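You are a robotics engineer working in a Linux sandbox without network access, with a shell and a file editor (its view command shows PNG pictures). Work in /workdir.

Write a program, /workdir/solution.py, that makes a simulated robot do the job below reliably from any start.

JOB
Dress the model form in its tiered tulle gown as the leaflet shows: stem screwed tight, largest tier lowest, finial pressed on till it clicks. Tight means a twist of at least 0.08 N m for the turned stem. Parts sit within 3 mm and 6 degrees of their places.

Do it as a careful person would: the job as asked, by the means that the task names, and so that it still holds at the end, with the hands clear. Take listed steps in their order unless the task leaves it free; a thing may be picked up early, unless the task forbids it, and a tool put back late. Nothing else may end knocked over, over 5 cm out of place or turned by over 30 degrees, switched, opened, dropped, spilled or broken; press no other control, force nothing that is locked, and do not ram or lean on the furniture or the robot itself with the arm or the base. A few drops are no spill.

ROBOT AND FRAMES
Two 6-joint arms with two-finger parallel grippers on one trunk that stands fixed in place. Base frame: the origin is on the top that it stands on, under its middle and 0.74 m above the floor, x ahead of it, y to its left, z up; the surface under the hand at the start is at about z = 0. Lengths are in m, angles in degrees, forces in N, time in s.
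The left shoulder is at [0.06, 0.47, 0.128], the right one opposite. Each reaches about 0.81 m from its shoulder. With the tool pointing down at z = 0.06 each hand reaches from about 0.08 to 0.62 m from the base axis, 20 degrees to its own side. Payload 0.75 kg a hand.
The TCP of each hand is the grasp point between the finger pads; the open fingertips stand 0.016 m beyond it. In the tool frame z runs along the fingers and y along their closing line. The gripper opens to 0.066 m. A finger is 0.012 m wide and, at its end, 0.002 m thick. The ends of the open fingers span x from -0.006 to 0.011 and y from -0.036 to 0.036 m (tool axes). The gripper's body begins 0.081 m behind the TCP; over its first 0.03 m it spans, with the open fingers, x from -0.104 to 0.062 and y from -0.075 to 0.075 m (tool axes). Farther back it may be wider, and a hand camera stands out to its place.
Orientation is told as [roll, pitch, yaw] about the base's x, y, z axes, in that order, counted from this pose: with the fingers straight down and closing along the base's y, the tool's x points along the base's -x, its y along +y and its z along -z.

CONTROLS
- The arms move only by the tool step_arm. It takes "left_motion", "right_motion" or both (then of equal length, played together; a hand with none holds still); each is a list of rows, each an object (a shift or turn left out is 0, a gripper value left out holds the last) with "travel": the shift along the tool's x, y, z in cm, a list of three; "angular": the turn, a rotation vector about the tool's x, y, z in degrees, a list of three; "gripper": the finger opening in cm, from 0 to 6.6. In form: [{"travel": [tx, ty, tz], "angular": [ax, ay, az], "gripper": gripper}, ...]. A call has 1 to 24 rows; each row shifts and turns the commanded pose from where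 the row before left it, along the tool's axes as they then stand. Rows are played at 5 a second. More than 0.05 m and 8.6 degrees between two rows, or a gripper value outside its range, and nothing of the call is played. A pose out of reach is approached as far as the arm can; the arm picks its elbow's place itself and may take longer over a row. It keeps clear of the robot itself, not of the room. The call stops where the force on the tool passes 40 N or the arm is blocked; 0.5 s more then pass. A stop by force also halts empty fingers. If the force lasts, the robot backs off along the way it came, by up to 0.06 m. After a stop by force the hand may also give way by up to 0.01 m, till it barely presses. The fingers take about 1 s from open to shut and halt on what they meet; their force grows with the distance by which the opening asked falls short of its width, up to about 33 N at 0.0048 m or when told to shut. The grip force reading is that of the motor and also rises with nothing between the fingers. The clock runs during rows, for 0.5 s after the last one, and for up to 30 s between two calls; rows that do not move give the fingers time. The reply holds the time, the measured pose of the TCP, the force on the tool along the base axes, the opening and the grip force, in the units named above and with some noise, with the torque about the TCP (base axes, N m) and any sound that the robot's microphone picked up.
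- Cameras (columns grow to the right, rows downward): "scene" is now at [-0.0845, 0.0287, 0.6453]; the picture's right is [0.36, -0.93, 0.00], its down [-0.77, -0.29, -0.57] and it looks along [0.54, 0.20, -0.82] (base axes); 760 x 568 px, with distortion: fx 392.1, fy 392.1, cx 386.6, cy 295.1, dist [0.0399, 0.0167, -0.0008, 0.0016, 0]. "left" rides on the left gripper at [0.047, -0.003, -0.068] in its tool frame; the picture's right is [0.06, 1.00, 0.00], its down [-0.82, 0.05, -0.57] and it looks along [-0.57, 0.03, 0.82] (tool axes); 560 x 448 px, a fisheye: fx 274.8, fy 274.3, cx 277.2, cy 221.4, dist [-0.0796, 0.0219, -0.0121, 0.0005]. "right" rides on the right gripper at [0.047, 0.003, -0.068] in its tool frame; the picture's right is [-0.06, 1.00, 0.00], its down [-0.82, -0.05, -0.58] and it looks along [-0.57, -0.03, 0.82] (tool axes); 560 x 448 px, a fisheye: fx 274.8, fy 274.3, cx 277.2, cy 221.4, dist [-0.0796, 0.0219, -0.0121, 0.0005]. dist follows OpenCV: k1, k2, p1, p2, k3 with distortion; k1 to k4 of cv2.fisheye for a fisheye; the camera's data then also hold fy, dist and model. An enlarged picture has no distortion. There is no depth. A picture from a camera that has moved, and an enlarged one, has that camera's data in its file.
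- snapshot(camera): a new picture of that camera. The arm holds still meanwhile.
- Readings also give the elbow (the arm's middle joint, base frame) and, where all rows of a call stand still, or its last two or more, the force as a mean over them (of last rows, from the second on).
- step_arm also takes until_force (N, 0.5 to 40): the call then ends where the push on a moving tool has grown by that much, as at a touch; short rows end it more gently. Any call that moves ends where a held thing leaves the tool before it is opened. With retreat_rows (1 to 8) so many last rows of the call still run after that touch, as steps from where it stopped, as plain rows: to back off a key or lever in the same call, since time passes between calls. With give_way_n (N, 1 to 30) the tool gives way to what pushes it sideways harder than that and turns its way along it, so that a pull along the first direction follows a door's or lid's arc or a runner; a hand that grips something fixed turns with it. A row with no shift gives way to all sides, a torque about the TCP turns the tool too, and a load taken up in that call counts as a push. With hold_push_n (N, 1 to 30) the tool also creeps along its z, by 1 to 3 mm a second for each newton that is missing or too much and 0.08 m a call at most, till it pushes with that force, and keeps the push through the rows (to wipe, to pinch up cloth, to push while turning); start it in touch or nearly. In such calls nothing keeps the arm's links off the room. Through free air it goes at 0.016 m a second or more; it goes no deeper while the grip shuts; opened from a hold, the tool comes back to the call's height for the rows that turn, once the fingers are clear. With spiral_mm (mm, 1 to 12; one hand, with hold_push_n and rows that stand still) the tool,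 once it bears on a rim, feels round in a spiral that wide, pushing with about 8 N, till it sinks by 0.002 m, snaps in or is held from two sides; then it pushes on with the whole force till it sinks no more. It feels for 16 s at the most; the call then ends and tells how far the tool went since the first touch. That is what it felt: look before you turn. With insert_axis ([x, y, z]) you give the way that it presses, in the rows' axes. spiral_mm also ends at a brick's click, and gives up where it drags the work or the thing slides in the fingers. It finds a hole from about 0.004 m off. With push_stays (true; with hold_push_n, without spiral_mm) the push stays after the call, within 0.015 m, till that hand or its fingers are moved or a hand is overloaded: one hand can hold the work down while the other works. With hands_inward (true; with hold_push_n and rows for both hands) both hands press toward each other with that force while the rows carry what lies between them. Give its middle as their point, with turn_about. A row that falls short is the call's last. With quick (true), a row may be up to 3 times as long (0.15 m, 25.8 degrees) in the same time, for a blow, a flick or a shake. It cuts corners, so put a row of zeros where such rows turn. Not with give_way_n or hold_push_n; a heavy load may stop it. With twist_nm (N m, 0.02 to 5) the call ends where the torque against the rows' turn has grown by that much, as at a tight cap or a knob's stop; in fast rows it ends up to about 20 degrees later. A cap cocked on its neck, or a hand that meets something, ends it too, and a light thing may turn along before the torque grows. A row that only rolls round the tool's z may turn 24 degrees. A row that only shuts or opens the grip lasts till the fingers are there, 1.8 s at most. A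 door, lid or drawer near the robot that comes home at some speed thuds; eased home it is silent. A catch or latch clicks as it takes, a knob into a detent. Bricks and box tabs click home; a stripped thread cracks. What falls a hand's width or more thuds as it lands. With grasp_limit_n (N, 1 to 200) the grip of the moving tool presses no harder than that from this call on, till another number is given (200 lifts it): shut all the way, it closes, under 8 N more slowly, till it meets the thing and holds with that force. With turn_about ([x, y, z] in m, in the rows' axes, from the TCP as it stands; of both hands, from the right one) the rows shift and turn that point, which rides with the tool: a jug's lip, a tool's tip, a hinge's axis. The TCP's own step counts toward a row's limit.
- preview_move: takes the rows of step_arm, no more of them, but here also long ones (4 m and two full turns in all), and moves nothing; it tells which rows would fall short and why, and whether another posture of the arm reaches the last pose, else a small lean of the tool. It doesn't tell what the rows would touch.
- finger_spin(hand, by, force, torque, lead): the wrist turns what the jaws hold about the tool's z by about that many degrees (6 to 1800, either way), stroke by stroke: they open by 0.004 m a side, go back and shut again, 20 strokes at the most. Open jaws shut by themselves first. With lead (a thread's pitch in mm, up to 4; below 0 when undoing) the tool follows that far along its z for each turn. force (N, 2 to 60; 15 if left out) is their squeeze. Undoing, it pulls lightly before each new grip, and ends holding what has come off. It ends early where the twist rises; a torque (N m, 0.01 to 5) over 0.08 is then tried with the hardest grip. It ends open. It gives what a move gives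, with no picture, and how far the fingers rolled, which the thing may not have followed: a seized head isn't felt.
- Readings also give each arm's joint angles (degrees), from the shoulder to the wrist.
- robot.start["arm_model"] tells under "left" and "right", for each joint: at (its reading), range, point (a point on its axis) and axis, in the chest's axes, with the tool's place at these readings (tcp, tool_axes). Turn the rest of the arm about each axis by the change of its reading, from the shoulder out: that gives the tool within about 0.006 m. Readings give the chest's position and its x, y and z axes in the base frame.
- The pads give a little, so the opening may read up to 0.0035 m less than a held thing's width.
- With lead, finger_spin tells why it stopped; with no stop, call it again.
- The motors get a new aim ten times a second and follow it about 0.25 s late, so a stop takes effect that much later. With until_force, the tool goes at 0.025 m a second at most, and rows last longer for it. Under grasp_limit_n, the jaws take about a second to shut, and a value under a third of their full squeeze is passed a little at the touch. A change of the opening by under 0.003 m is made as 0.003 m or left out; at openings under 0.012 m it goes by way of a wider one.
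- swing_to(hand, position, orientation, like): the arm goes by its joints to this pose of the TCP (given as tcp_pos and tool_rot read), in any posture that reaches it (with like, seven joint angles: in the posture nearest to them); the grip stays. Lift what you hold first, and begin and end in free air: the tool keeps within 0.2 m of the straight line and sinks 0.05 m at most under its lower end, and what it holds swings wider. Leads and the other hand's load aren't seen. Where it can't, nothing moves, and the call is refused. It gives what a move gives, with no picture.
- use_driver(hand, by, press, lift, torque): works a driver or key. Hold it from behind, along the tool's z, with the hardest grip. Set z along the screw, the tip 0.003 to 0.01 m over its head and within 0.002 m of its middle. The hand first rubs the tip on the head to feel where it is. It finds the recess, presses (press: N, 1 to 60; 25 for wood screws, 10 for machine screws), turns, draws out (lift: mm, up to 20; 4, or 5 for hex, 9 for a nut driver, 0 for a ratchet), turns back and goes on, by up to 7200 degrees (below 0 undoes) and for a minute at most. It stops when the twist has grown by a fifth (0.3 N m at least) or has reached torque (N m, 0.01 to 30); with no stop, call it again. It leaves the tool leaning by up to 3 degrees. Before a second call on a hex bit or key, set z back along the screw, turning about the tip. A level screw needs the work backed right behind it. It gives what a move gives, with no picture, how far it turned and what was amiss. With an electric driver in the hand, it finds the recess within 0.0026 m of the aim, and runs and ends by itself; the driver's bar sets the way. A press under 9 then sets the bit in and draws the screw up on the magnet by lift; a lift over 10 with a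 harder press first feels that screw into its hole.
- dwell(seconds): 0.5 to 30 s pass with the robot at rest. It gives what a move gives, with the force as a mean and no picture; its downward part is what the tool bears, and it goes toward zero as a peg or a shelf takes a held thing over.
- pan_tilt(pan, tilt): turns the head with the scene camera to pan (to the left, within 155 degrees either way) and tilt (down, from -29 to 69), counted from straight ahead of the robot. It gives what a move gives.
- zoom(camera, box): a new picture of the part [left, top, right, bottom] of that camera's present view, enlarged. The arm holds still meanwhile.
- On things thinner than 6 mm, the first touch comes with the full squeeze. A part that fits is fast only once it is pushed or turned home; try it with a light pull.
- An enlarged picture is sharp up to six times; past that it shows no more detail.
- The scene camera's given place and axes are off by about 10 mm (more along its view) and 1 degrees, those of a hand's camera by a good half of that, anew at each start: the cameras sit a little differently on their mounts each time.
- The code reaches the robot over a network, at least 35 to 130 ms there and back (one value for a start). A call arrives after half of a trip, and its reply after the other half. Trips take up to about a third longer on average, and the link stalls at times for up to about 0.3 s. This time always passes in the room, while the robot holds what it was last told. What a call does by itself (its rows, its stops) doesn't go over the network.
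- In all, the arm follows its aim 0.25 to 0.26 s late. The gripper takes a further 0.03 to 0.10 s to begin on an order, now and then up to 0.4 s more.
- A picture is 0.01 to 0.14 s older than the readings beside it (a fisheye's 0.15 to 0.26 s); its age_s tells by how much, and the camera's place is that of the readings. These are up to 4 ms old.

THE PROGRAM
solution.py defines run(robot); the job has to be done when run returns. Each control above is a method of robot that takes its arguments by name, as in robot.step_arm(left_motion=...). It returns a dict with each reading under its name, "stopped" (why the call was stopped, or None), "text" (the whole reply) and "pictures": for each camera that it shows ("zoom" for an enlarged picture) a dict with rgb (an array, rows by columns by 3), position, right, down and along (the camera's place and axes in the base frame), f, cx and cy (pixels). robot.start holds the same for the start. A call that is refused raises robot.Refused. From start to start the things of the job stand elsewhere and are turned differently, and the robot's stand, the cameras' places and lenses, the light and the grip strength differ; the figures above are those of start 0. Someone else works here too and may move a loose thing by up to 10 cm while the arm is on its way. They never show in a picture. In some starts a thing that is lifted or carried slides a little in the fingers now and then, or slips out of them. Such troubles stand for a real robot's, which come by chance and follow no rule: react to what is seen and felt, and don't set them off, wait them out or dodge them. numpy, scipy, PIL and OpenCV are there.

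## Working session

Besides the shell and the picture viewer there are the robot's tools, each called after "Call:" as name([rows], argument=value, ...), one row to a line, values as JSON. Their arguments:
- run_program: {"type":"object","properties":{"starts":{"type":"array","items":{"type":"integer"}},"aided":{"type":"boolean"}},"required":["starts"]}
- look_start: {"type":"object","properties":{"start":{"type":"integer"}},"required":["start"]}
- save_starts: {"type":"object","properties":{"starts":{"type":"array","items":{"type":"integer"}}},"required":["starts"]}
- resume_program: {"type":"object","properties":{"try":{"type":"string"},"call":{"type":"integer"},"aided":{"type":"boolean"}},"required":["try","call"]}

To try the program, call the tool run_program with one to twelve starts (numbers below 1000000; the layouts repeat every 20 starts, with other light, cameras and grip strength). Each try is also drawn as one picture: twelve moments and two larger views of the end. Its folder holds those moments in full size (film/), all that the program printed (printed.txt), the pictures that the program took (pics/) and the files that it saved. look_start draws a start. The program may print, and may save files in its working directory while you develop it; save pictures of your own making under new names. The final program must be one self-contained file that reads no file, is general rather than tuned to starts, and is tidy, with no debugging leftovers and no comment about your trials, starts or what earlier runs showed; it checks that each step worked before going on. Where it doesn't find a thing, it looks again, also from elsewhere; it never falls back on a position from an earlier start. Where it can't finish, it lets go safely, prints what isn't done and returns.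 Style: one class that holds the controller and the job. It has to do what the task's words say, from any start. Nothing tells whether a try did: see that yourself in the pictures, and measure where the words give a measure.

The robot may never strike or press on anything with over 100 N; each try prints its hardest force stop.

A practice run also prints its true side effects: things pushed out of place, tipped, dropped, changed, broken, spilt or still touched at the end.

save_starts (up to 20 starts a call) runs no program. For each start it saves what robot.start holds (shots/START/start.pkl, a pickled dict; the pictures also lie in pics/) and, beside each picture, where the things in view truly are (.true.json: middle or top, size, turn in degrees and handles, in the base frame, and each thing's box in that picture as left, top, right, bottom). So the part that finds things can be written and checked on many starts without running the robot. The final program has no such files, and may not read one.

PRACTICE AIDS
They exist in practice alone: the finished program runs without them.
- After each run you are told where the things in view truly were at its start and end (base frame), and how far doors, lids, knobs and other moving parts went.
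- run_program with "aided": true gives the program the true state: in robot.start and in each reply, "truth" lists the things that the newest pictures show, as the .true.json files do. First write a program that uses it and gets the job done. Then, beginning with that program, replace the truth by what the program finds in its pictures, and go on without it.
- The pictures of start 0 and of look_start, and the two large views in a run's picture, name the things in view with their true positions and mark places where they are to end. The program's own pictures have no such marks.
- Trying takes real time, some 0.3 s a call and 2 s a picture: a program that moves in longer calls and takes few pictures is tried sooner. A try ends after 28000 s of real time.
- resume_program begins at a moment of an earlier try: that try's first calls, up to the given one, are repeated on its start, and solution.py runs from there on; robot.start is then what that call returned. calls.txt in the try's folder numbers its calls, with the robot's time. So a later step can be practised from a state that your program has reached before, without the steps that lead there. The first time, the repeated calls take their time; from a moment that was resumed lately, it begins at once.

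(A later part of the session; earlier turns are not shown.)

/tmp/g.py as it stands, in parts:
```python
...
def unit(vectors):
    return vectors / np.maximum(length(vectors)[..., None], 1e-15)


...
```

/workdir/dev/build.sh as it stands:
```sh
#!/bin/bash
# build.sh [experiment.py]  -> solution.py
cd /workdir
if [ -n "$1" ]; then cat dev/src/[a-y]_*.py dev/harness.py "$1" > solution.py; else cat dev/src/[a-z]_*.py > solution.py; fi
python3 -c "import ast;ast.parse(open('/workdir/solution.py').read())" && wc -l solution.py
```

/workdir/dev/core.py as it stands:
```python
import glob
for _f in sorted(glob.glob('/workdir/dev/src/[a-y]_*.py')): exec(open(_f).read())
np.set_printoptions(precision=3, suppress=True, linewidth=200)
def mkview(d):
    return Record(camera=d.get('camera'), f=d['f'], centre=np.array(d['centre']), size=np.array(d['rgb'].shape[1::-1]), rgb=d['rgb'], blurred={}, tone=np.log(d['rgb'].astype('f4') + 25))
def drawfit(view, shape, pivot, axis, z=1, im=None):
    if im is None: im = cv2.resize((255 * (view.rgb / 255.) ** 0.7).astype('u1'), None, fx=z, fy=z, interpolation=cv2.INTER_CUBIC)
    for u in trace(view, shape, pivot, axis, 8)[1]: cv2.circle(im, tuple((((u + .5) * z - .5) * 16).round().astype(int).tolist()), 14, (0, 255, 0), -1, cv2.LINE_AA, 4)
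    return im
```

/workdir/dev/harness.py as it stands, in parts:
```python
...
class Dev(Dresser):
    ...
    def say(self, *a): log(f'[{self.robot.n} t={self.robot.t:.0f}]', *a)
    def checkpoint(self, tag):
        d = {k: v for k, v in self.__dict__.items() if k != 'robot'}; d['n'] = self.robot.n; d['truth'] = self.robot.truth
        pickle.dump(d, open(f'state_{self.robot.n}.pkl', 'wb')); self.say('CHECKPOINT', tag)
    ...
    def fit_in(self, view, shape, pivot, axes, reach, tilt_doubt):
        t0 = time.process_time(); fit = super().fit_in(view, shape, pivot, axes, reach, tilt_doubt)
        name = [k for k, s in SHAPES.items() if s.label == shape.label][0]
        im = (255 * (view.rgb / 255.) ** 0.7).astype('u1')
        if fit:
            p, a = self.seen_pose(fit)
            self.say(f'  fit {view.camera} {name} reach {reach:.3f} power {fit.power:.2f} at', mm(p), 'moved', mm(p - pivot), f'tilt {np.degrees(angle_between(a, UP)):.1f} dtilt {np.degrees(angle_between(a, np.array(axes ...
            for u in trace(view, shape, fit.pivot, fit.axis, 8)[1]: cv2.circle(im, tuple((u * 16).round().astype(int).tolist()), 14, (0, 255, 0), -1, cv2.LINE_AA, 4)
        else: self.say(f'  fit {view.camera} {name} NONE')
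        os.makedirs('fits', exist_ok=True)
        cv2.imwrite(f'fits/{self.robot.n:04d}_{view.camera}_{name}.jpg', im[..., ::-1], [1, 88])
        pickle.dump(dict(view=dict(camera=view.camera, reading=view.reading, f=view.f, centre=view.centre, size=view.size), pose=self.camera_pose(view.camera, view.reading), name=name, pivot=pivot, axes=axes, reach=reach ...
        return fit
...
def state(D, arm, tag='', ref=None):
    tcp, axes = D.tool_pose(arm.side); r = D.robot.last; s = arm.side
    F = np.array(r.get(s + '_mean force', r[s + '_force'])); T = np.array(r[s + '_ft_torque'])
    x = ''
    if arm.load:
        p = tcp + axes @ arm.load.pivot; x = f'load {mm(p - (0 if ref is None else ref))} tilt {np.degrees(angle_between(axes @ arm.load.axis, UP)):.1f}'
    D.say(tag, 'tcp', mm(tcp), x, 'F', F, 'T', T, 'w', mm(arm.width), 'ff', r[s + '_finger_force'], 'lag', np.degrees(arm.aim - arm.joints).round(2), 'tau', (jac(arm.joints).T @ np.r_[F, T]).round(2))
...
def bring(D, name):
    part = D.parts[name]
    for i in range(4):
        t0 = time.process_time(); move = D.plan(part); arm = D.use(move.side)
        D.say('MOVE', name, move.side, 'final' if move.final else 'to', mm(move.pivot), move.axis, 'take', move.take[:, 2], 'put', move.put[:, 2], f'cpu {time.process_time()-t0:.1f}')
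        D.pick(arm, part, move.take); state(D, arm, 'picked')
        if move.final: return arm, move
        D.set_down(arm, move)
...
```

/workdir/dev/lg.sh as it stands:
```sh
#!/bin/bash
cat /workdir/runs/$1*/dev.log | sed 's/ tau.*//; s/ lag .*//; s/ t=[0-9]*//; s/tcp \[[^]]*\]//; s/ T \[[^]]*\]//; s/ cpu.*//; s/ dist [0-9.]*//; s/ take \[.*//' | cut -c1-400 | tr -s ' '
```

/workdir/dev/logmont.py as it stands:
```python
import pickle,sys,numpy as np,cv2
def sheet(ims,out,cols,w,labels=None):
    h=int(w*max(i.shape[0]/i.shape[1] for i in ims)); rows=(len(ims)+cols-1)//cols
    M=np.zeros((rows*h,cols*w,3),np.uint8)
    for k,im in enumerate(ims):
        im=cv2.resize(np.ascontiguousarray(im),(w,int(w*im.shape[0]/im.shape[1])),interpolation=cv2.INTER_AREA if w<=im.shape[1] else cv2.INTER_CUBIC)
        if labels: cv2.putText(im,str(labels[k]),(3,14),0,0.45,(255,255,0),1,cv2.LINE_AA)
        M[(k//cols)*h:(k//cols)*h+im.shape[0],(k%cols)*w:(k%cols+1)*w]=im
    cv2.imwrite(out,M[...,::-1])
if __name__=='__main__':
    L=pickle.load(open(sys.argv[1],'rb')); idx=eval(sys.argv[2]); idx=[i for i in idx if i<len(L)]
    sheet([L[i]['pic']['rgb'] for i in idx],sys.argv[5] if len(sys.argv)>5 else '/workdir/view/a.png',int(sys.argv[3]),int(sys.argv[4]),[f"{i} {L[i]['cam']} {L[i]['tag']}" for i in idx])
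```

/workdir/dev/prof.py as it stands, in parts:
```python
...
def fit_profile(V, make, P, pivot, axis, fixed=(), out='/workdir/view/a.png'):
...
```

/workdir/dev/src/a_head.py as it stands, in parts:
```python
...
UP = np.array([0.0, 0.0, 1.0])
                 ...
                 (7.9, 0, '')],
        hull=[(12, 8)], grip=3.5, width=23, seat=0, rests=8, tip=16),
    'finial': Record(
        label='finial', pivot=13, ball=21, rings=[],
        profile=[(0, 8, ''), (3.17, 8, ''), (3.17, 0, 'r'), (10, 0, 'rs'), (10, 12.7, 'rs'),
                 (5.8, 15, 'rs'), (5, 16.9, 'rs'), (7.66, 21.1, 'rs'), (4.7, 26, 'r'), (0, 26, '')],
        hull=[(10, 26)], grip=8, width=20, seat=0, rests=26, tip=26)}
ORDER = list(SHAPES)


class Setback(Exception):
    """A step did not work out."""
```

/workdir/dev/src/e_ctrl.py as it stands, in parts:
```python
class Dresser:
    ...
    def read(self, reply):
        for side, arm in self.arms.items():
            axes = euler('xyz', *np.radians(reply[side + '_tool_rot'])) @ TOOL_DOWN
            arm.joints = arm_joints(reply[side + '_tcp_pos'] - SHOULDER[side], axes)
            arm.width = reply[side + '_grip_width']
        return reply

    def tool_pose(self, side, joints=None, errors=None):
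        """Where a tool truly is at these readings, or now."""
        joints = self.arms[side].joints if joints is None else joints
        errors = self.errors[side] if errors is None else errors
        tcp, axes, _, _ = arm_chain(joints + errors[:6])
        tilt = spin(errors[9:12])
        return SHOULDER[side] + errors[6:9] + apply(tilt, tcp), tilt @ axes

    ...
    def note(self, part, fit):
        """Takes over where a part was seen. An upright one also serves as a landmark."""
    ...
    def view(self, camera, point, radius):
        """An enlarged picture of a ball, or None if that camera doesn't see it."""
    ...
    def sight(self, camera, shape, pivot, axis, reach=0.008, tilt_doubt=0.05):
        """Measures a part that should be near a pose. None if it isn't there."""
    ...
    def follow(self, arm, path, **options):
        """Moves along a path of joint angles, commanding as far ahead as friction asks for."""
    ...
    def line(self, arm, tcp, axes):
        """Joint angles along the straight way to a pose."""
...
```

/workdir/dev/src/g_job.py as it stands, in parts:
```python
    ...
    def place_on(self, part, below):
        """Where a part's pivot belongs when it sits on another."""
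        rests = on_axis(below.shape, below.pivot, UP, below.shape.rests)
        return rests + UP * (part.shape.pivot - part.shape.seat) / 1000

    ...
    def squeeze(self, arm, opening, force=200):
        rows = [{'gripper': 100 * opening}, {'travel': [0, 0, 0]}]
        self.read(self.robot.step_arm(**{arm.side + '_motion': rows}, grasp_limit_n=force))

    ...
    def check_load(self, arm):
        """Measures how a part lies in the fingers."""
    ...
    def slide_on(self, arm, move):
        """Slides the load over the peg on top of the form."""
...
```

View /workdir/view/a.png

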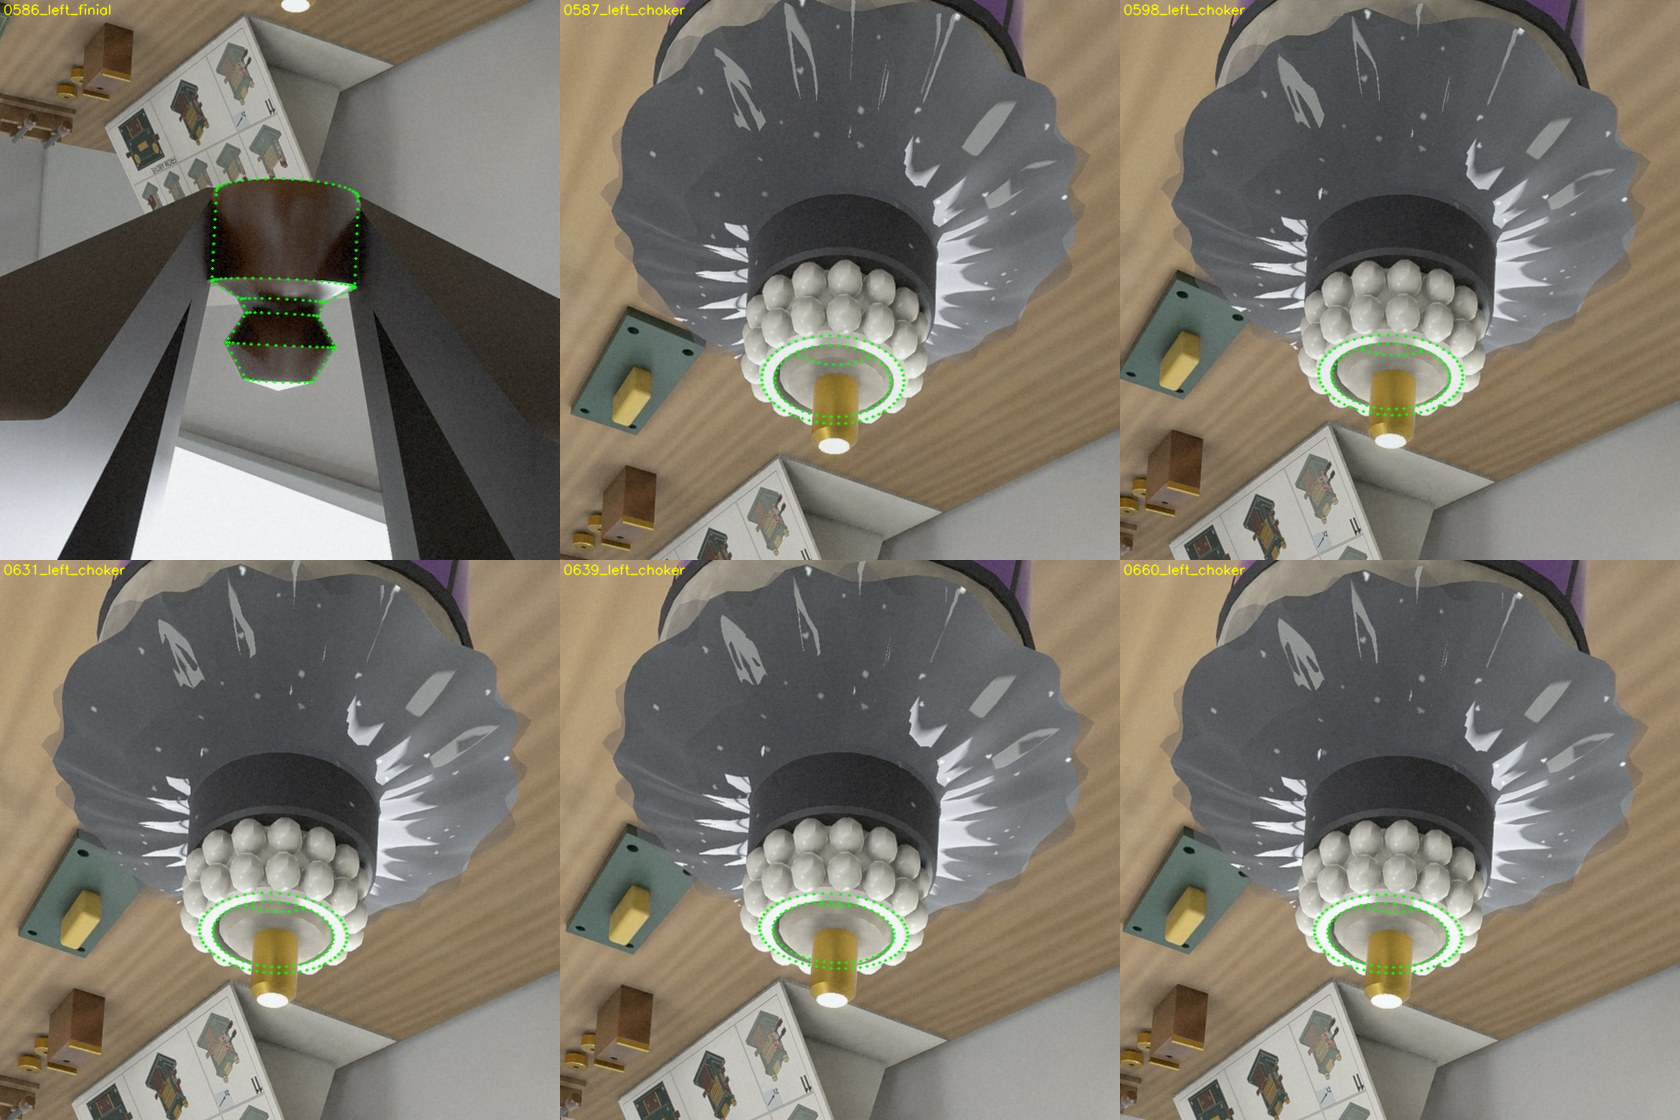

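View /workdir/view/b.png

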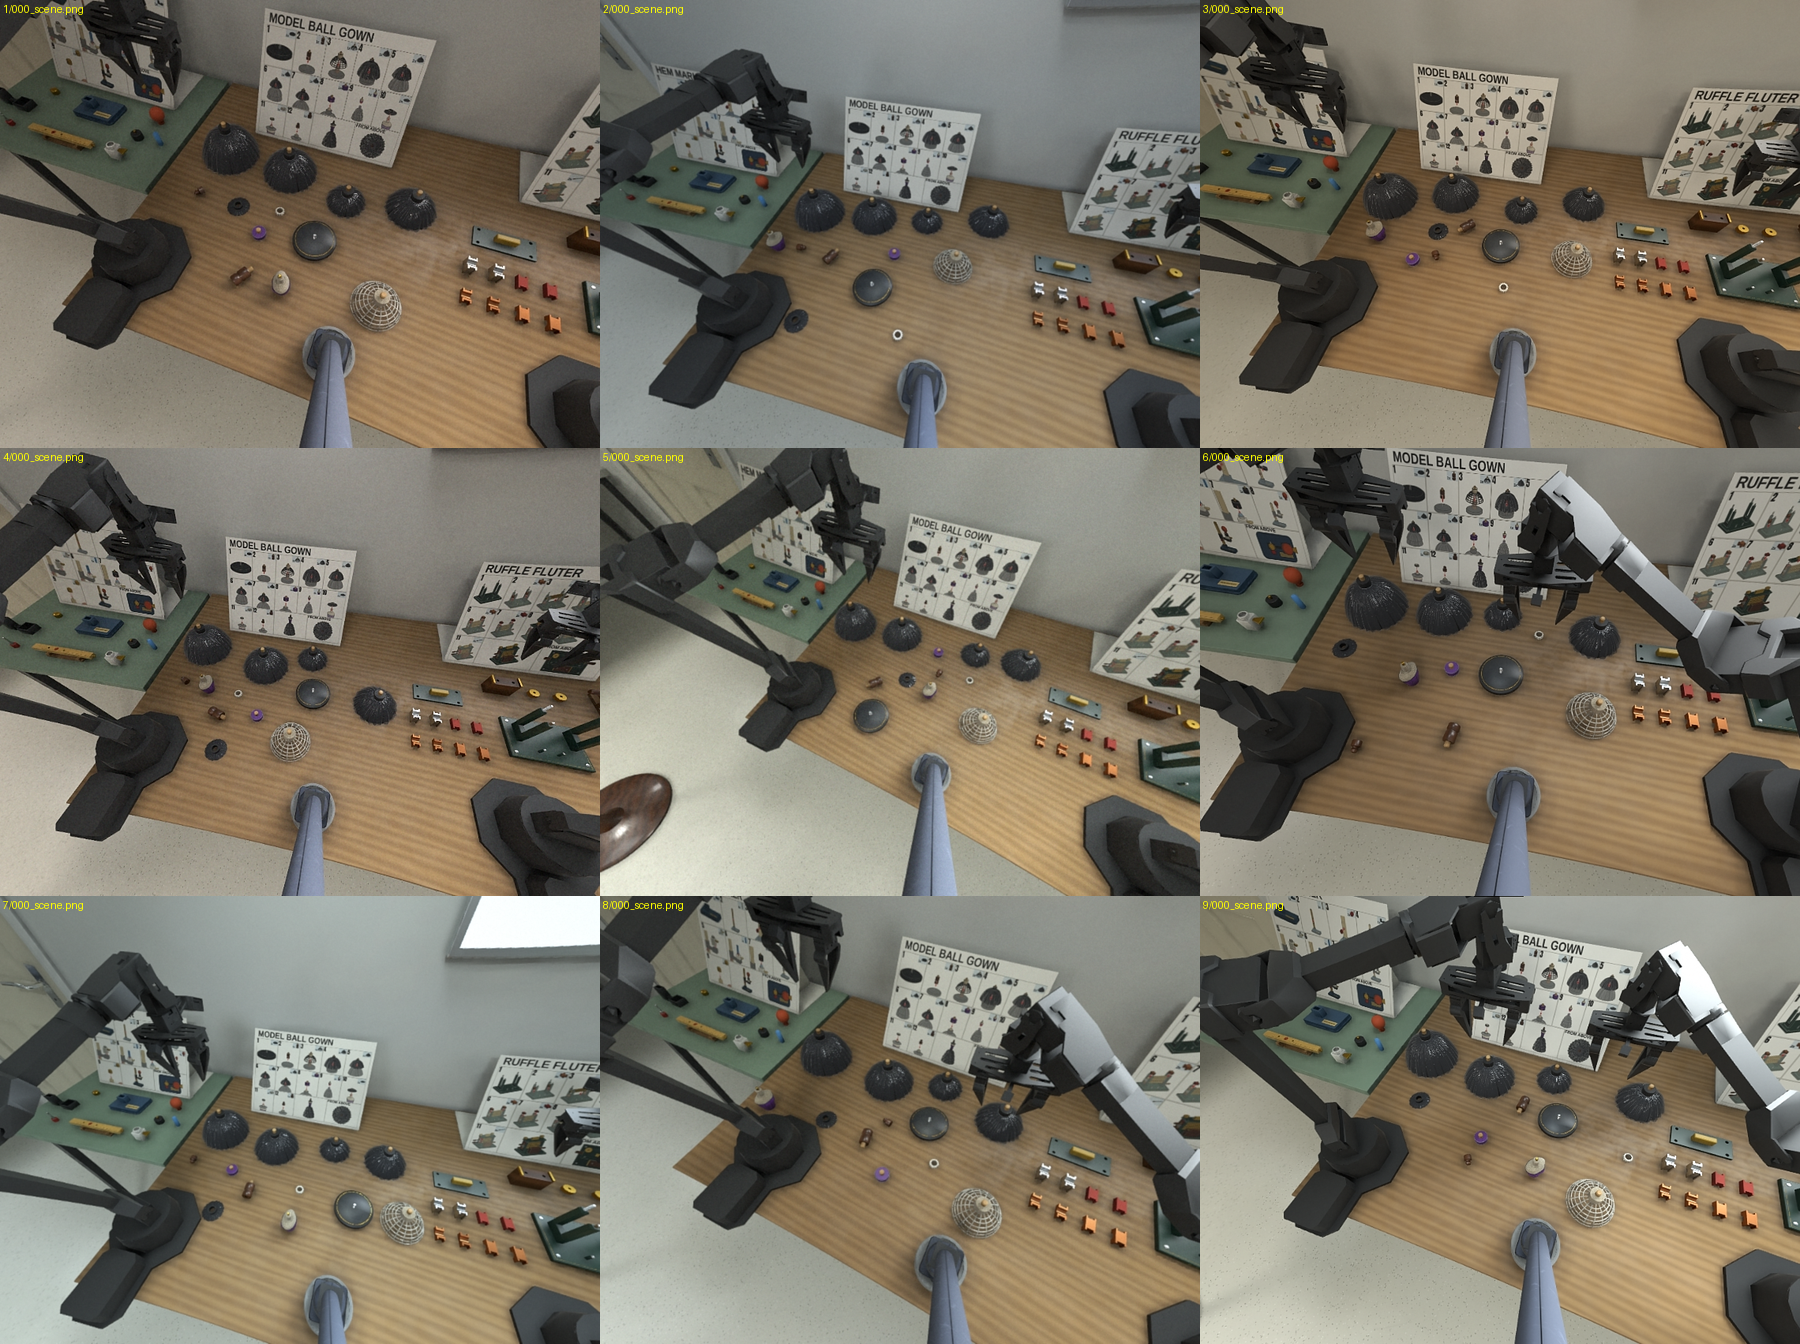

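```bash
cd /workdir && sed -i "s|^for _f in sorted.*|exec(''.join(open(_f).read() for _f in sorted(glob.glob('/workdir/dev/src/[a-y]_*.py'))))|" dev/core.py && python3 dev/prof.py finial && python3 dev/prof.py top && python3 -c "
import cv2,numpy as np
a,b=cv2.imread('view/a.png'),cv2.imread('view/b.png'); cv2.imwrite('view/a.png',cv2.resize(np.vstack([a,b]),None,fx=.8,fy=.8,interpolation=cv2.INTER_AREA))"
```

```text
{'rh': (2.8, 0.07), 'r0': (9.93, 0.03), 'r1': (9.68, 0.03), 'z1': (12.31, 0.04), 'r2': (5.64, 0.06), 'z2': (14.38, 0.05), 'r3': (5.5, 0.05), 'z3': (16.06, 0.05), 'r4': (5.88, 0.04), 'z4': (20.38, 0.05), 'r5': (3.36, 0.06), 'z5': (24.36, 0.07)}
pivot [209.24  251.526   9.934] rot [ 0.616 -0.203  0.202] shifts [ 0.044 -0.128 -0.009  0.119  0.033 -0.212 -0.48   0.289  0.138 -0.139 -0.138  0.09  -0.123  0.098 -0.018 -0.19 ]
0 power 0.30 [-1.201  1.682  3.369] dist 0.139 4.7
1 power 0.31 [0.541 1.449 3.642] dist 0.136 7.4
2 power 0.32 [2.35  0.871 5.018] dist 0.138 2.2
3 power 0.41 [ 3.146 -0.335  1.902] dist 0.137 2.0
4 power 0.32 [ 0.093 -1.572 -4.275] dist 0.138 2.6
5 power 0.35 [-0.954 -1.914 -1.644] dist 0.135 1.7
6 power 0.35 [-1.772 -1.496  0.781] dist 0.138 1.3
7 power 0.35 [-2.749 -0.084  3.114] dist 0.137 1.5
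{'ro': (9.62, 0.02), 'ri': (7.73, 0.02), 'rn': (7.54, 0.02), 'zn': (8.24, 0.04), 'rp': (2.86, 0.02), 'zp': (15.56, 0.06), 'rt': (1.99, 0.08), 'zt': (16.66, 0.06), 'rh': (12.19, 0.02), 'zh': (0.52, 0.06), 'zl': (-7.51, 0.06)}
pivot [296.753 100.23  255.507] rot [-1.404 -0.503  0.006] shifts [ 0.255 -0.195  0.215 -0.133 -0.084 -0.146 -0.388  0.084 -0.046 -0.128 -0.318  0.013 -0.103  0.514  0.021 -0.107]
0 power 0.41 [ 0.209  0.375 -1.935] dist 0.135 4.3
1 power 0.38 [-0.04  -0.013  0.522] dist 0.139 0.6
2 power 0.39 [-0.018 -0.224  1.32 ] dist 0.139 1.1
3 power 0.43 [-0.072 -0.044  0.353] dist 0.135 0.6
4 power 0.38 [ 0.233 -0.521  1.34 ] dist 0.139 2.8
5 power 0.41 [ 0.104 -0.036 -0.425] dist 0.136 1.1
6 power 0.38 [ 0.175 -0.096 -0.265] dist 0.137 1.8
7 power 0.43 [ 0.061  0.631 -1.748] dist 0.137 2.5
```

View /workdir/view/a.png

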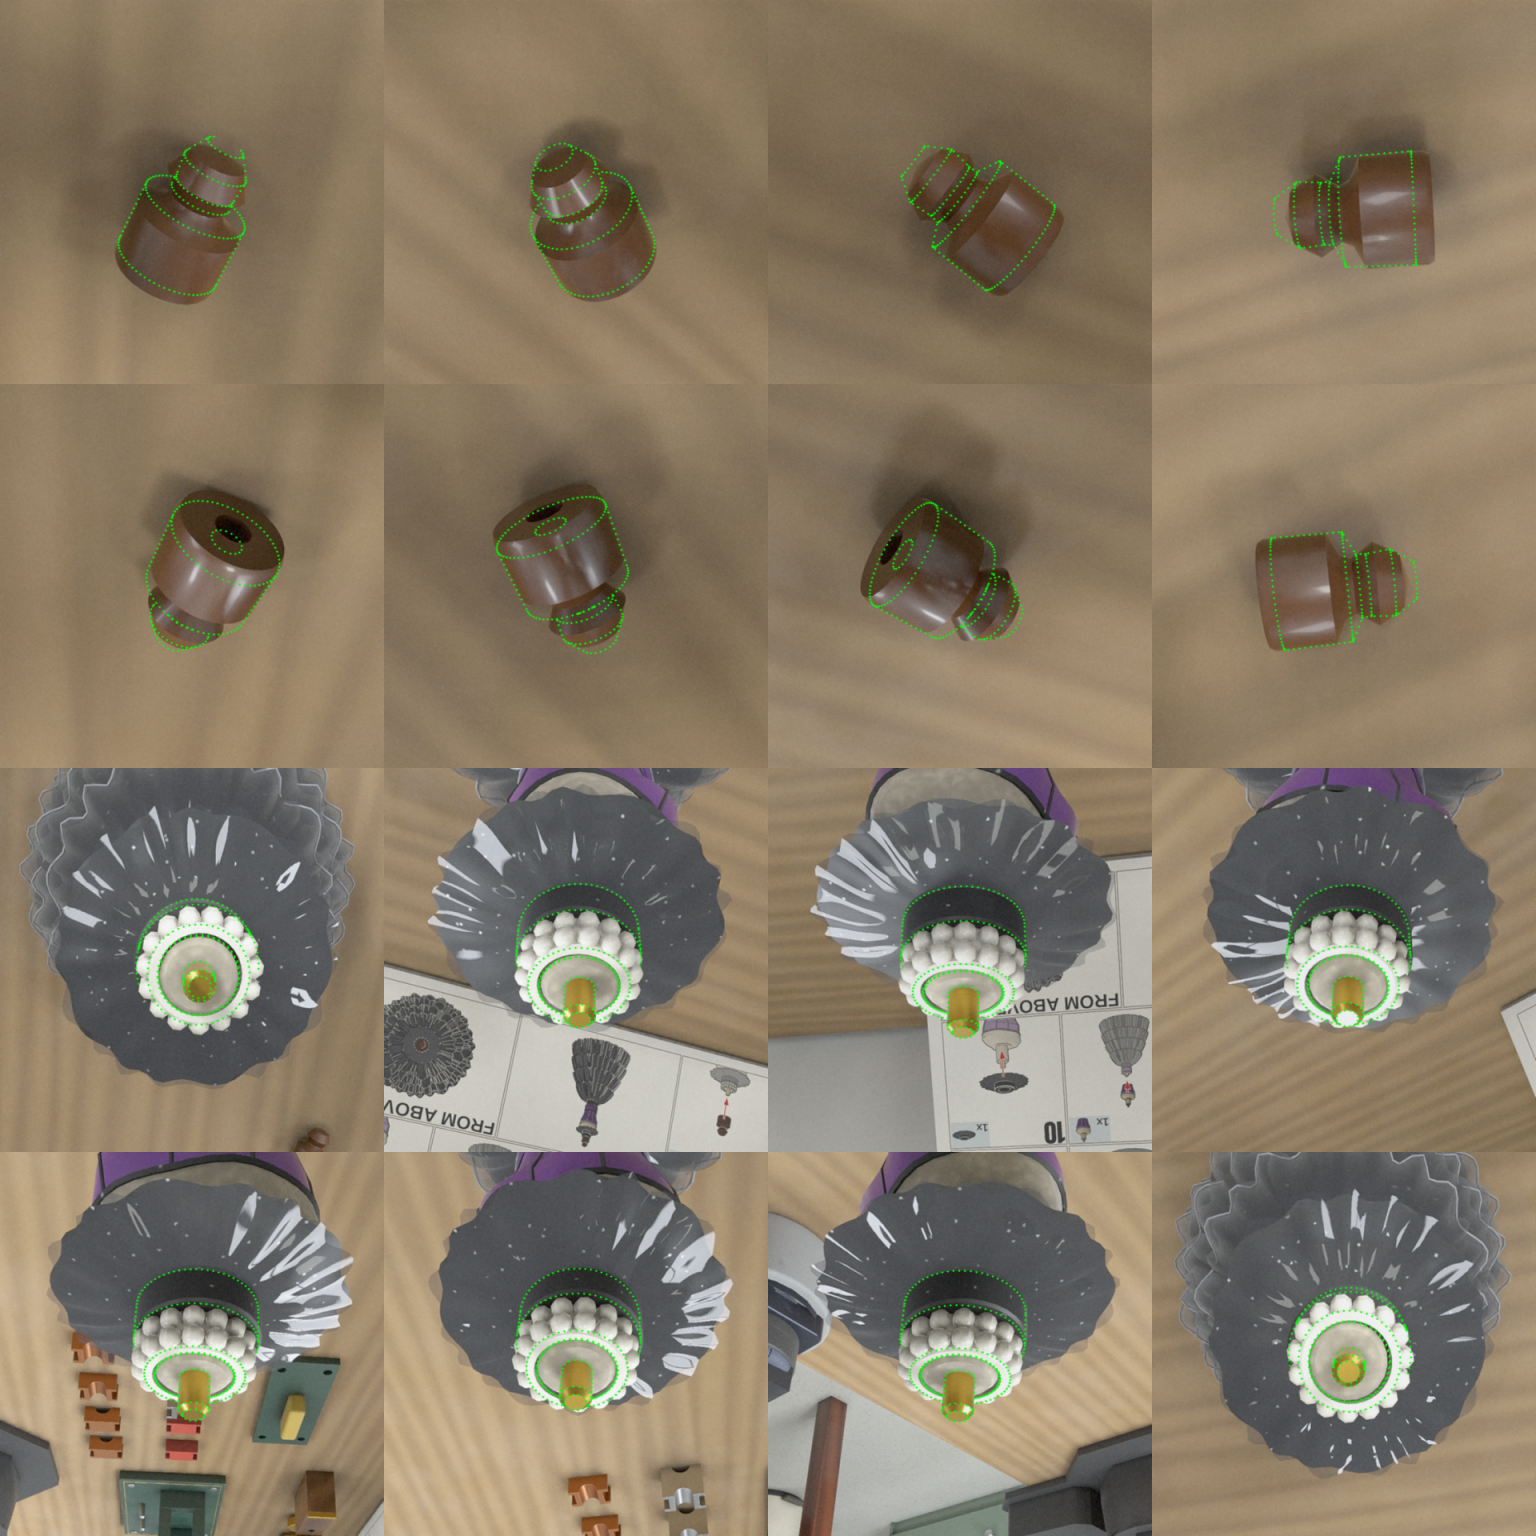

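```bash
cd /workdir && python3 - <<'E'
import sys; sys.path.insert(0,'dev')
from prof import *
V=[v for v in pickle.load(open('/workdir/runs/026_start0/views.pkl','rb')) if v['tag']=='finial']
P=dict(rh=3.17,rc=9,zc=1,r0=9.9,z1=12.8,r2=5.7,z2=15,r3=5,z3=17,r4=7.5,z4=21,r5=4.6,z5=25)
make=lambda P:Record(pivot=13,rings=[],profile=[(0,8,''),(P['rh'],8,''),(P['rh'],0,'r'),(P['rc'],0,'rs'),(P['r0'],P['zc'],'s'),(P['r0'],P['z1'],'rs')]+[(P[f'r{i}'],P[f'z{i}'],'rs') for i in (2,3,4)]+[(P['r5'],P['z5'],'r'),(0,26,'')])
a=unit(np.array([-0.3571,-0.933,0]))
fit_profile(V,make,P,V[0]['pt']-0.0028*a,a)
import cv2; im=cv2.imread('view/a.png'); 
cv2.imwrite('view/a.png',np.vstack([np.hstack([im[r*480+130:r*480+390,c*480+110:c*480+370] for c in range(4)]) for r in range(2)]))
E
```

```text
{'rh': (3.28, 0.05), 'rc': (9.44, 0.03), 'zc': (1.09, 0.38), 'r0': (9.87, 0.02), 'z1': (12.04, 0.03), 'r2': (4.91, 0.06), 'z2': (14.97, 0.05), 'r3': (4.88, 0.04), 'z3': (16.01, 0.04), 'r4': (7.41, 0.03), 'z4': (19.97, 0.04), 'r5': (4.9, 0.03), 'z5': (24.5, 0.05)}
pivot [210.199 254.039   9.979] rot [-0.025 -0.012  0.521] shifts [-0.027 -0.103 -0.149 -0.188 -0.016 -0.239 -0.036  0.536  0.132 -0.131 -0.108  0.131  0.198  0.33   0.151 -0.224]
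0 power 0.58 [ 0.009 -0.044  0.225] dist 0.141 0.3
1 power 0.57 [ 0.001  0.033 -0.617] dist 0.138 0.7
2 power 0.53 [-0.005 -0.075  0.383] dist 0.138 0.2
3 power 0.57 [-0.022 -0.007  0.354] dist 0.137 0.4
4 power 0.75 [ 0.005  0.089 -0.571] dist 0.137 0.2
5 power 0.64 [ 0.003  0.    -0.047] dist 0.133 0.1
6 power 0.62 [-0.016 -0.029  0.188] dist 0.137 0.1
7 power 0.56 [ 0.031 -0.005 -0.01 ] dist 0.137 0.3
```

View /workdir/view/a.png

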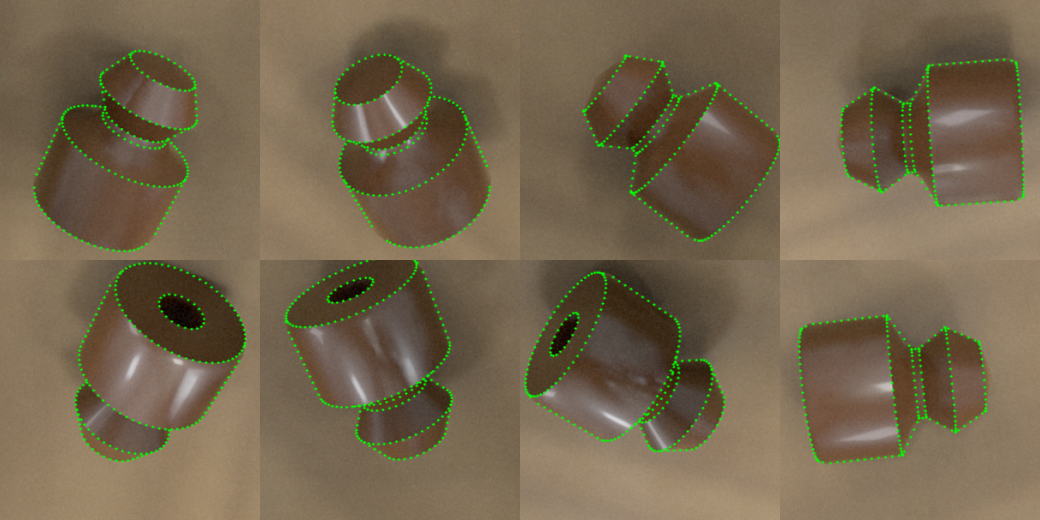

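```bash
cd /workdir && python3 - <<'E'
p='dev/src/a_head.py'; s=open(p).read()
old=s[s.index("    'finial': Record("):s.index("ORDER = list")]
new='''    'finial': Record(
        label='finial', pivot=13, ball=21, rings=[],
        profile=[(0, 8, ''), (3.28, 8, ''), (3.28, 0, 'r'), (9.44, 0, 'rs'), (9.88, 1.1, 's'),
                 (9.88, 12, 'rs'), (4.9, 15, 'rs'), (4.9, 16, 'rs'), (7.41, 20, 'rs'),
                 (4.9, 24.5, 'r'), (0, 26, '')],
        hull=[(10, 26)], grip=7, width=20, seat=0, rests=26, tip=26)}
# On the form, the neck and its pin show through these two.
WORN_PROFILES = {
    'ruff': [(0, 0, ''), (27, 0, ''), (12.1, 3.2, 'rs'), (12.1, 11, 'r'), (7.88, 11, 'r'),
             (7.5, 11, 's'), (7.5, 18.1, 'rs'), (6.25, 19.2, 'r'), (2.9, 19.2, 'rs'),
             (2.9, 26.1, 'rs'), (2, 27.1, 'r'), (0, 27.1, '')],
    'choker': [(0, -11, ''), (27, -11, ''), (12.15, -7.5, 'rs'), (12.15, 0.5, 'r'), (11.6, 0.6, ''),
               (11.6, 5, ''), (9.62, 8.1, 'r'), (7.8, 8.1, 'r'), (6.25, 8.7, ''), (2.88, 8.7, 'rs'),
               (2.88, 15.6, 'rs'), (2, 16.66, 'r'), (0, 16.66, '')]}
'''
s=s.replace(old,new).replace("seat=0, rests=8, tip=16)","seat=0, rests=8.7, tip=16.7)")
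open(p,'w').write(s)
p='dev/harness.py'; s=open(p).read()
s=s.replace("""        pickle.dump(dict(view=dict(camera""","""        cv2.imwrite(f'fits/{self.robot.n:04d}_{view.camera}_{name}.raw.webp', view.rgb[..., ::-1], [cv2.IMWRITE_WEBP_QUALITY, 96])
        pickle.dump(dict(view=dict(camera""")
open(p,'w').write(s)
E
cat > dev/x10.py <<'E'
@guard
def run(robot):
    D = Dev(robot, '/workdir/runs/024_start0/state_555.pkl')
    name = 'finial'; p = D.parts[name]; p.pivot, p.axis = np.array([0.2102, 0.254, 0.01]), unit(np.array([-0.3571, -0.933, 0]))
    c = D.parts['choker']; c.shape = Record(**{**vars(c.shape), 'profile': WORN_PROFILES['choker']}); c.mark = None
    D.note(c, D.sight('left', c.shape, c.pivot, UP, 0.006))
    arm, move = bring(D, name)
    part = arm.load.part; below = D.tower[-1]
    try: D.slide_on(arm, move)
    except Setback as e: D.say(e)
    home = D.place_on(part, below)
    D.check_load(arm); state(D, arm, 'seen', home)
    D.read(D.robot.dwell(seconds=0.5)); D.checkpoint('finial on pin')
E
dev/build.sh dev/x10.py
```

```text
1197 solution.py
```

Call:
resume_program(try="024_start0", call=555, aided=true)

```text
start 0: the program ran to its end; ended at 719 s after 59 calls; force stops 0; side effects: gown choker is still touched; gown finial is still touched; picture: runs/027_start0/film.png
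truly, at the start (base frame, m): model form foot middle [0.288, 0.11, 0.017], turned -93.0 degrees; hoop cage middle [0.185, -0.145, 0.038], turned 103.0 degrees; largest tulle tier middle [0.391, 0.477, 0.056], turned -140.0 degrees; large tulle tier middle [0.442, 0.234, 0.046], turned 90.0 degrees; medium tulle tier middle [0.421, -0.079, 0.04], turned -79.0 degrees; small tulle tier middle [0.444, 0.072, 0.033], turned 84.0 degrees; satin sash middle [0.279, 0.29, 0.014], turned 141.0 degrees; model bodice middle [0.134, 0.168, 0.04], turned 169.0 degrees; neck ruff middle [0.18, 0.36, 0.006], turned 26.0 degrees; pearl choker middle [0.125, 0.066, 0.004], turned -38.0 degrees; turned stem middle [0.263, 0.007, 0.014], turned 19.0 degrees; neck finial middle [0.199, 0.258, 0.01], turned -110.0 degrees; feed block middle [0.445, -0.5, 0.027], turned -90.0 degrees; rubber buffer middle [0.295, -0.418, 0.007], turned -90.0 degrees; thumb nut middle [0.445, -0.595, 0.008], turned 90.0 degrees; fluter yoke middle [0.39, -0.325, 0.014], turned -90.0 degrees
truly, at the end (base frame, m): largest tulle tier middle [0.287, 0.107, 0.062], turned 159.0 degrees; large tulle tier middle [0.287, 0.107, 0.094], turned 40.0 degrees; medium tulle tier middle [0.287, 0.106, 0.122], turned -60.0 degrees; small tulle tier middle [0.287, 0.106, 0.151], turned 114.0 degrees; satin sash middle [0.288, 0.106, 0.186], turned 101.0 degrees; model bodice middle [0.287, 0.107, 0.228], turned -160.0 degrees; neck ruff middle [0.288, 0.105, 0.245], turned 8.0 degrees; pearl choker middle [0.287, 0.105, 0.255], turned -27.0 degrees; neck finial middle [0.288, 0.105, 0.274], turned 144.0 degrees; rubber buffer middle [0.295, -0.418, 0.007], turned -90.0 degrees; half bearing middle [0.22,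 -0.418, 0.008], turned -90.0 degrees; feed block middle [0.445, -0.5, 0.027], turned -90.0 degrees; rubber buffer middle [0.295, -0.362, 0.007], turned -90.0 degrees; half bearing middle [0.22, -0.362, 0.008], turned -90.0 degrees; double bearing middle [0.295, -0.306, 0.015], turned -90.0 degrees; thumb nut middle [0.445, -0.595, 0.008], turned 90.0 degrees
```

```bash
cd /workdir && dev/lg.sh 027 | grep -v settle
```

```text
[556] fit left choker reach 0.006 power 0.38 at [297. 99.3 253.9] moved [ 0.4 -0.5 -1.3] tilt 1.7 dtilt 1.7
[556] MOVE finial left to [350. 330. 10.] [ 0.7071 -0.7071 0. ]
[558] fit left finial reach 0.015 power 0.78 at [210. 254.6 10.3] moved [-0.2 0.6 0.3] tilt 90.2 dtilt 0.5
[569] fit left finial reach 0.008 power 0.74 at [209. 255.9 35.2] moved [-0.7 0.4 -0.2] tilt 90.0 dtilt 0.2
[569] picked load [209. 255.9 35.2] tilt 90.0 F [-0.13 -0.42 -2.75] w 18.9 ff 19.4
[571] fit left finial reach 0.008 power 0.75 at [350.7 329.5 39. ] moved [0.9 0.1 0.4] tilt 90.0 dtilt 0.2
[576] fit left finial reach 0.015 power 0.75 at [349.1 327.2 10.3] moved [-2.9 -3.4 -0.3] tilt 90.1 dtilt 0.4
[576] MOVE finial left final [297. 99.3 271.5] [0. 0. 1.]
[578] fit left finial reach 0.015 power 0.52 at [349.1 327.2 9.4] moved [ 0. -0.1 -0.9] tilt 89.8 dtilt 0.4
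[589] fit left finial reach 0.008 power 0.55 at [349.9 327.2 35.7] moved [-0.2 0. 0.5] tilt 89.8 dtilt 0.3
[589] picked load [349.9 327.2 35.7] tilt 89.8 F [-0.55 0.52 -2.18] w 18.5 ff 19.0
[591] fit left finial reach 0.008 power 0.63 at [297.3 101.1 307.7] moved [-0.1 0.6 0. ] tilt 0.4 dtilt 0.4
[592] fit left choker reach 0.006 power 0.42 at [297.1 99.6 255.2] moved [0.1 0.4 1.3] tilt 0.4 dtilt 0.4
[600] LOWER finial depth 8.0 left 9.4 [ 0.1 0.1 21.8]1.8 [ 0.3 -0.8 14. ]1.7 [ 0.1 -0.7 11.1]1.7 [-1.3 -0.6 10. ]2.2 [ 1.6 0.6 10. ]2.6 [-0.1 -0.1 9.9]2.0 [-0.3 -0.1 9.8]4.5 [-1.4 -1.1 9.4]6.9
[602] fit left finial reach 0.008 power 0.62 at [297.4 101.5 303.9] moved [ 0.2 0. -0.1] tilt 1.2 dtilt 0.2
[603] fit left choker reach 0.006 power 0.44 at [297.2 99.5 255.4] moved [0.2 0.3 1.6] tilt 0.6 dtilt 0.6
[612] LOWER finial depth 8.0 left 2.9 [ 1.5 -0.4 21.7]1.3 [-1.6 -1.3 13.3]1.8 [-0.2 -0.3 11.8]1.4 [0.4 0.3 9.3]1.8 [0.8 1.2 7.3]1.9 [-0.1 -0.1 3.1]2.1 [-0.5 -1.3 3.2]5.6 [ 1.2 -1.6 3. ]9.9 [0.2 0.6 2.9]12.7
[613] fit left finial reach 0.008 power 0.65 at [297.1 100.3 274.4] moved [-0. 0.4 -0.1] tilt 0.6 dtilt 0.1
[613] seen load [0.2 1.1 2.9] tilt 0.6 F [-0.65 -0.64 12.74] w 18.5 ff 19.8
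[614] CHECKPOINT finial on pin
```

```bash
cd /workdir && cat > dev/x11.py <<'E'
@guard
def run(robot):
    D = Dev(robot, '/workdir/runs/027_start0/state_614.pkl')
    arm = D.arms['left']; part = arm.load.part; below = D.tower[-1]; home = D.place_on(part, below)
    D.squeeze(arm, 0); state(D, arm, 'squeezed', home)
    tcp, axes = D.tool_pose('left')
    for i in range(12):
        z = D.tool_pose('left')[0][2]
        r = D.follow(arm, D.line(arm, np.r_[tcp[:2], z - 0.002], axes), rest=2)
        state(D, arm, 'press', home)
        if 'click' in r['text'] or r['left_mean force'][2] > 32: break
    D.say(r['text'])
    D.check_load(arm); state(D, arm, 'seen', home); D.say(D.robot.truth['finial'])
E
dev/build.sh dev/x11.py
```

```text
1197 solution.py
```

Call:
resume_program(try="027_start0", call=614, aided=true)

```text
start 0: the program ran to its end; ended at 735 s after 14 calls; force stops 0; side effects: gown choker is still touched; gown finial is still touched; picture: runs/028_start0/film.png
truly, at the start (base frame, m): model form foot middle [0.288, 0.11, 0.017], turned -93.0 degrees; hoop cage middle [0.185, -0.145, 0.038], turned 103.0 degrees; largest tulle tier middle [0.391, 0.477, 0.056], turned -140.0 degrees; large tulle tier middle [0.442, 0.234, 0.046], turned 90.0 degrees; medium tulle tier middle [0.421, -0.079, 0.04], turned -79.0 degrees; small tulle tier middle [0.444, 0.072, 0.033], turned 84.0 degrees; satin sash middle [0.279, 0.29, 0.014], turned 141.0 degrees; model bodice middle [0.134, 0.168, 0.04], turned 169.0 degrees; neck ruff middle [0.18, 0.36, 0.006], turned 26.0 degrees; pearl choker middle [0.125, 0.066, 0.004], turned -38.0 degrees; turned stem middle [0.263, 0.007, 0.014], turned 19.0 degrees; neck finial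 middle [0.199, 0.258, 0.01], turned -110.0 degrees; feed block middle [0.445, -0.5, 0.027], turned -90.0 degrees; rubber buffer middle [0.295, -0.418, 0.007], turned -90.0 degrees; thumb nut middle [0.445, -0.595, 0.008], turned 90.0 degrees; fluter yoke middle [0.39, -0.325, 0.014], turned -90.0 degrees
truly, at the end (base frame, m): largest tulle tier middle [0.287, 0.107, 0.062], turned 159.0 degrees; large tulle tier middle [0.287, 0.107, 0.094], turned 40.0 degrees; medium tulle tier middle [0.287, 0.106, 0.122], turned -60.0 degrees; small tulle tier middle [0.287, 0.106, 0.151], turned 114.0 degrees; satin sash middle [0.287, 0.105, 0.186], turned 101.0 degrees; model bodice middle [0.287, 0.106, 0.228], turned -160.0 degrees; neck ruff middle [0.287, 0.105, 0.245], turned 8.0 degrees; pearl choker middle [0.287, 0.105, 0.255], turned -27.0 degrees; neck finial middle [0.287, 0.105, 0.273], turned 143.0 degrees; rubber buffer middle [0.295, -0.418, 0.007], turned -90.0 degrees; half bearing middle [0.22, -0.418, 0.008], turned -90.0 degrees; feed block middle [0.445, -0.5, 0.027], turned -90.0 degrees; rubber buffer middle [0.295, -0.362, 0.007], turned -90.0 degrees; half bearing middle [0.22, -0.362, 0.008], turned -90.0 degrees; double bearing middle [0.295, -0.306, 0.015], turned -90.0 degrees; thumb nut middle [0.445, -0.595, 0.008], turned 90.0 degrees
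```

```bash
cd /workdir && dev/lg.sh 028 | grep -v settle
```

```text
[615] squeezed load [0.1 1.5 2.9] tilt 0.6 F [-0.11 -0.91 12.42] w 18.3 ff 33.4
[616] press load [0.1 1.6 2.9] tilt 0.6 F [-0.1 -0.51 12.28] w 18.3 ff 32.6
[617] press load [0.1 1.5 2.9] tilt 0.6 F [ 1.01 -1.17 14.45] w 18.3 ff 32.7
[618] press load [0.4 1.3 2.9] tilt 1.0 F [ 0.83 -1.97 17.29] w 18.3 ff 32.7
[619] press load [0. 1.6 2.9] tilt 1.3 F [ 1.28 -1.77 18.25] w 18.3 ff 32.8
[620] press load [0.2 1.8 2.8] tilt 1.2 F [-0.28 0.57 15.59] w 18.3 ff 33.4
[621] press load [-0.6 2.6 2.9] tilt 0.6 F [-0.85 1.31 14.76] w 18.3 ff 32.7
[622] press load [-0.6 2.4 2.9] tilt 0.6 F [-0.44 0.61 16.28] w 18.3 ff 33.0
[623] press load [0.4 1. 2.9] tilt 1.1 F [-0.15 -0.13 18.54] w 18.3 ff 32.7
[624] press load [-0.2 0.3 2.6] tilt 1.1 F [-0.73 0.31 20.91] w 18.3 ff 32.9
[625] press load [0.8 1.1 2.7] tilt 1.1 F [-0.09 0.31 23.78] w 18.3 ff 33.1
[626] press load [1.5 2. 2.6] tilt 1.0 F [ 0.25 0.22 26.8 ] w 18.3 ff 33.3
 [627] step_arm NOTE heard: snap
[627] press load [-0.4 1.2 2.1] tilt 0.8 F [ 0.47 0.39 28.89] w 18.5 ff 33.1
[627] time_s: 734.5
left_tcp_pos: [0.2895, 0.1169, 0.2656]
left_tool_rot: [1.7, -48.7, -61.6]
left_force: [0.8, 0.2, 27.5]
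left_mean force: [0.47, 0.39, 28.89]
left_ft_torque: [-0.17, -0.3, 0.0]
left_grip_width: 0.0185
left_finger_force: 33.1
left_joint angles: [55.7, -16.2, 0.0, 112.9, 4.7, 34.8, -7.7]
left_elbow: [0.045, 0.4919, 0.433]
right_tcp_pos: [0.3086, -0.4796, 0.2598]
right_tool_rot: [1.3, -1.2, -2.8]
right_force: [1.4, 1.1, 0.0]
right_mean force: [0.1, 0.09, 0.05]
right_ft_torque: [-0.01, 0.01, -0.02]
right_grip_width: 0.0502
right_finger_force: 0.1
right_joint angles: [-3.3, -21.3, 0.0, 105.5, 1.4, 94.7, -0.4]
right_elbow: [0.0062, -0.467, 0.429]
left joints allow a turn about the tool's z of: [160.0, -180.0]
chest position: [-0.0001, -0.0, 0.1279]
chest axes: [[1.0, 0.0, 0.0003], [0.0, 1.0, 0.0001], [-0.0003, -0.0001, 1.0]]
head pan, tilt: [20.0, 57.0]
heard: snap
[628] fit left finial reach 0.008 power 0.65 at [296.4 100.3 273.9] moved [-0.2 -0.1 0.3] tilt 0.8 dtilt 0.1
[628] seen load [-0.6 1. 2.4] tilt 0.8 F [ 0.47 0.39 28.89] w 18.5 ff 33.1
[628] {'name': 'neck finial', 'centre': [0.287, 0.105, 0.273], 'size': [0.02, 0.02, 0.026], 'yaw': 143.0, 'tilt': 0, 'foot_top_z': [0.26, 0.286], 'n': 628}
```

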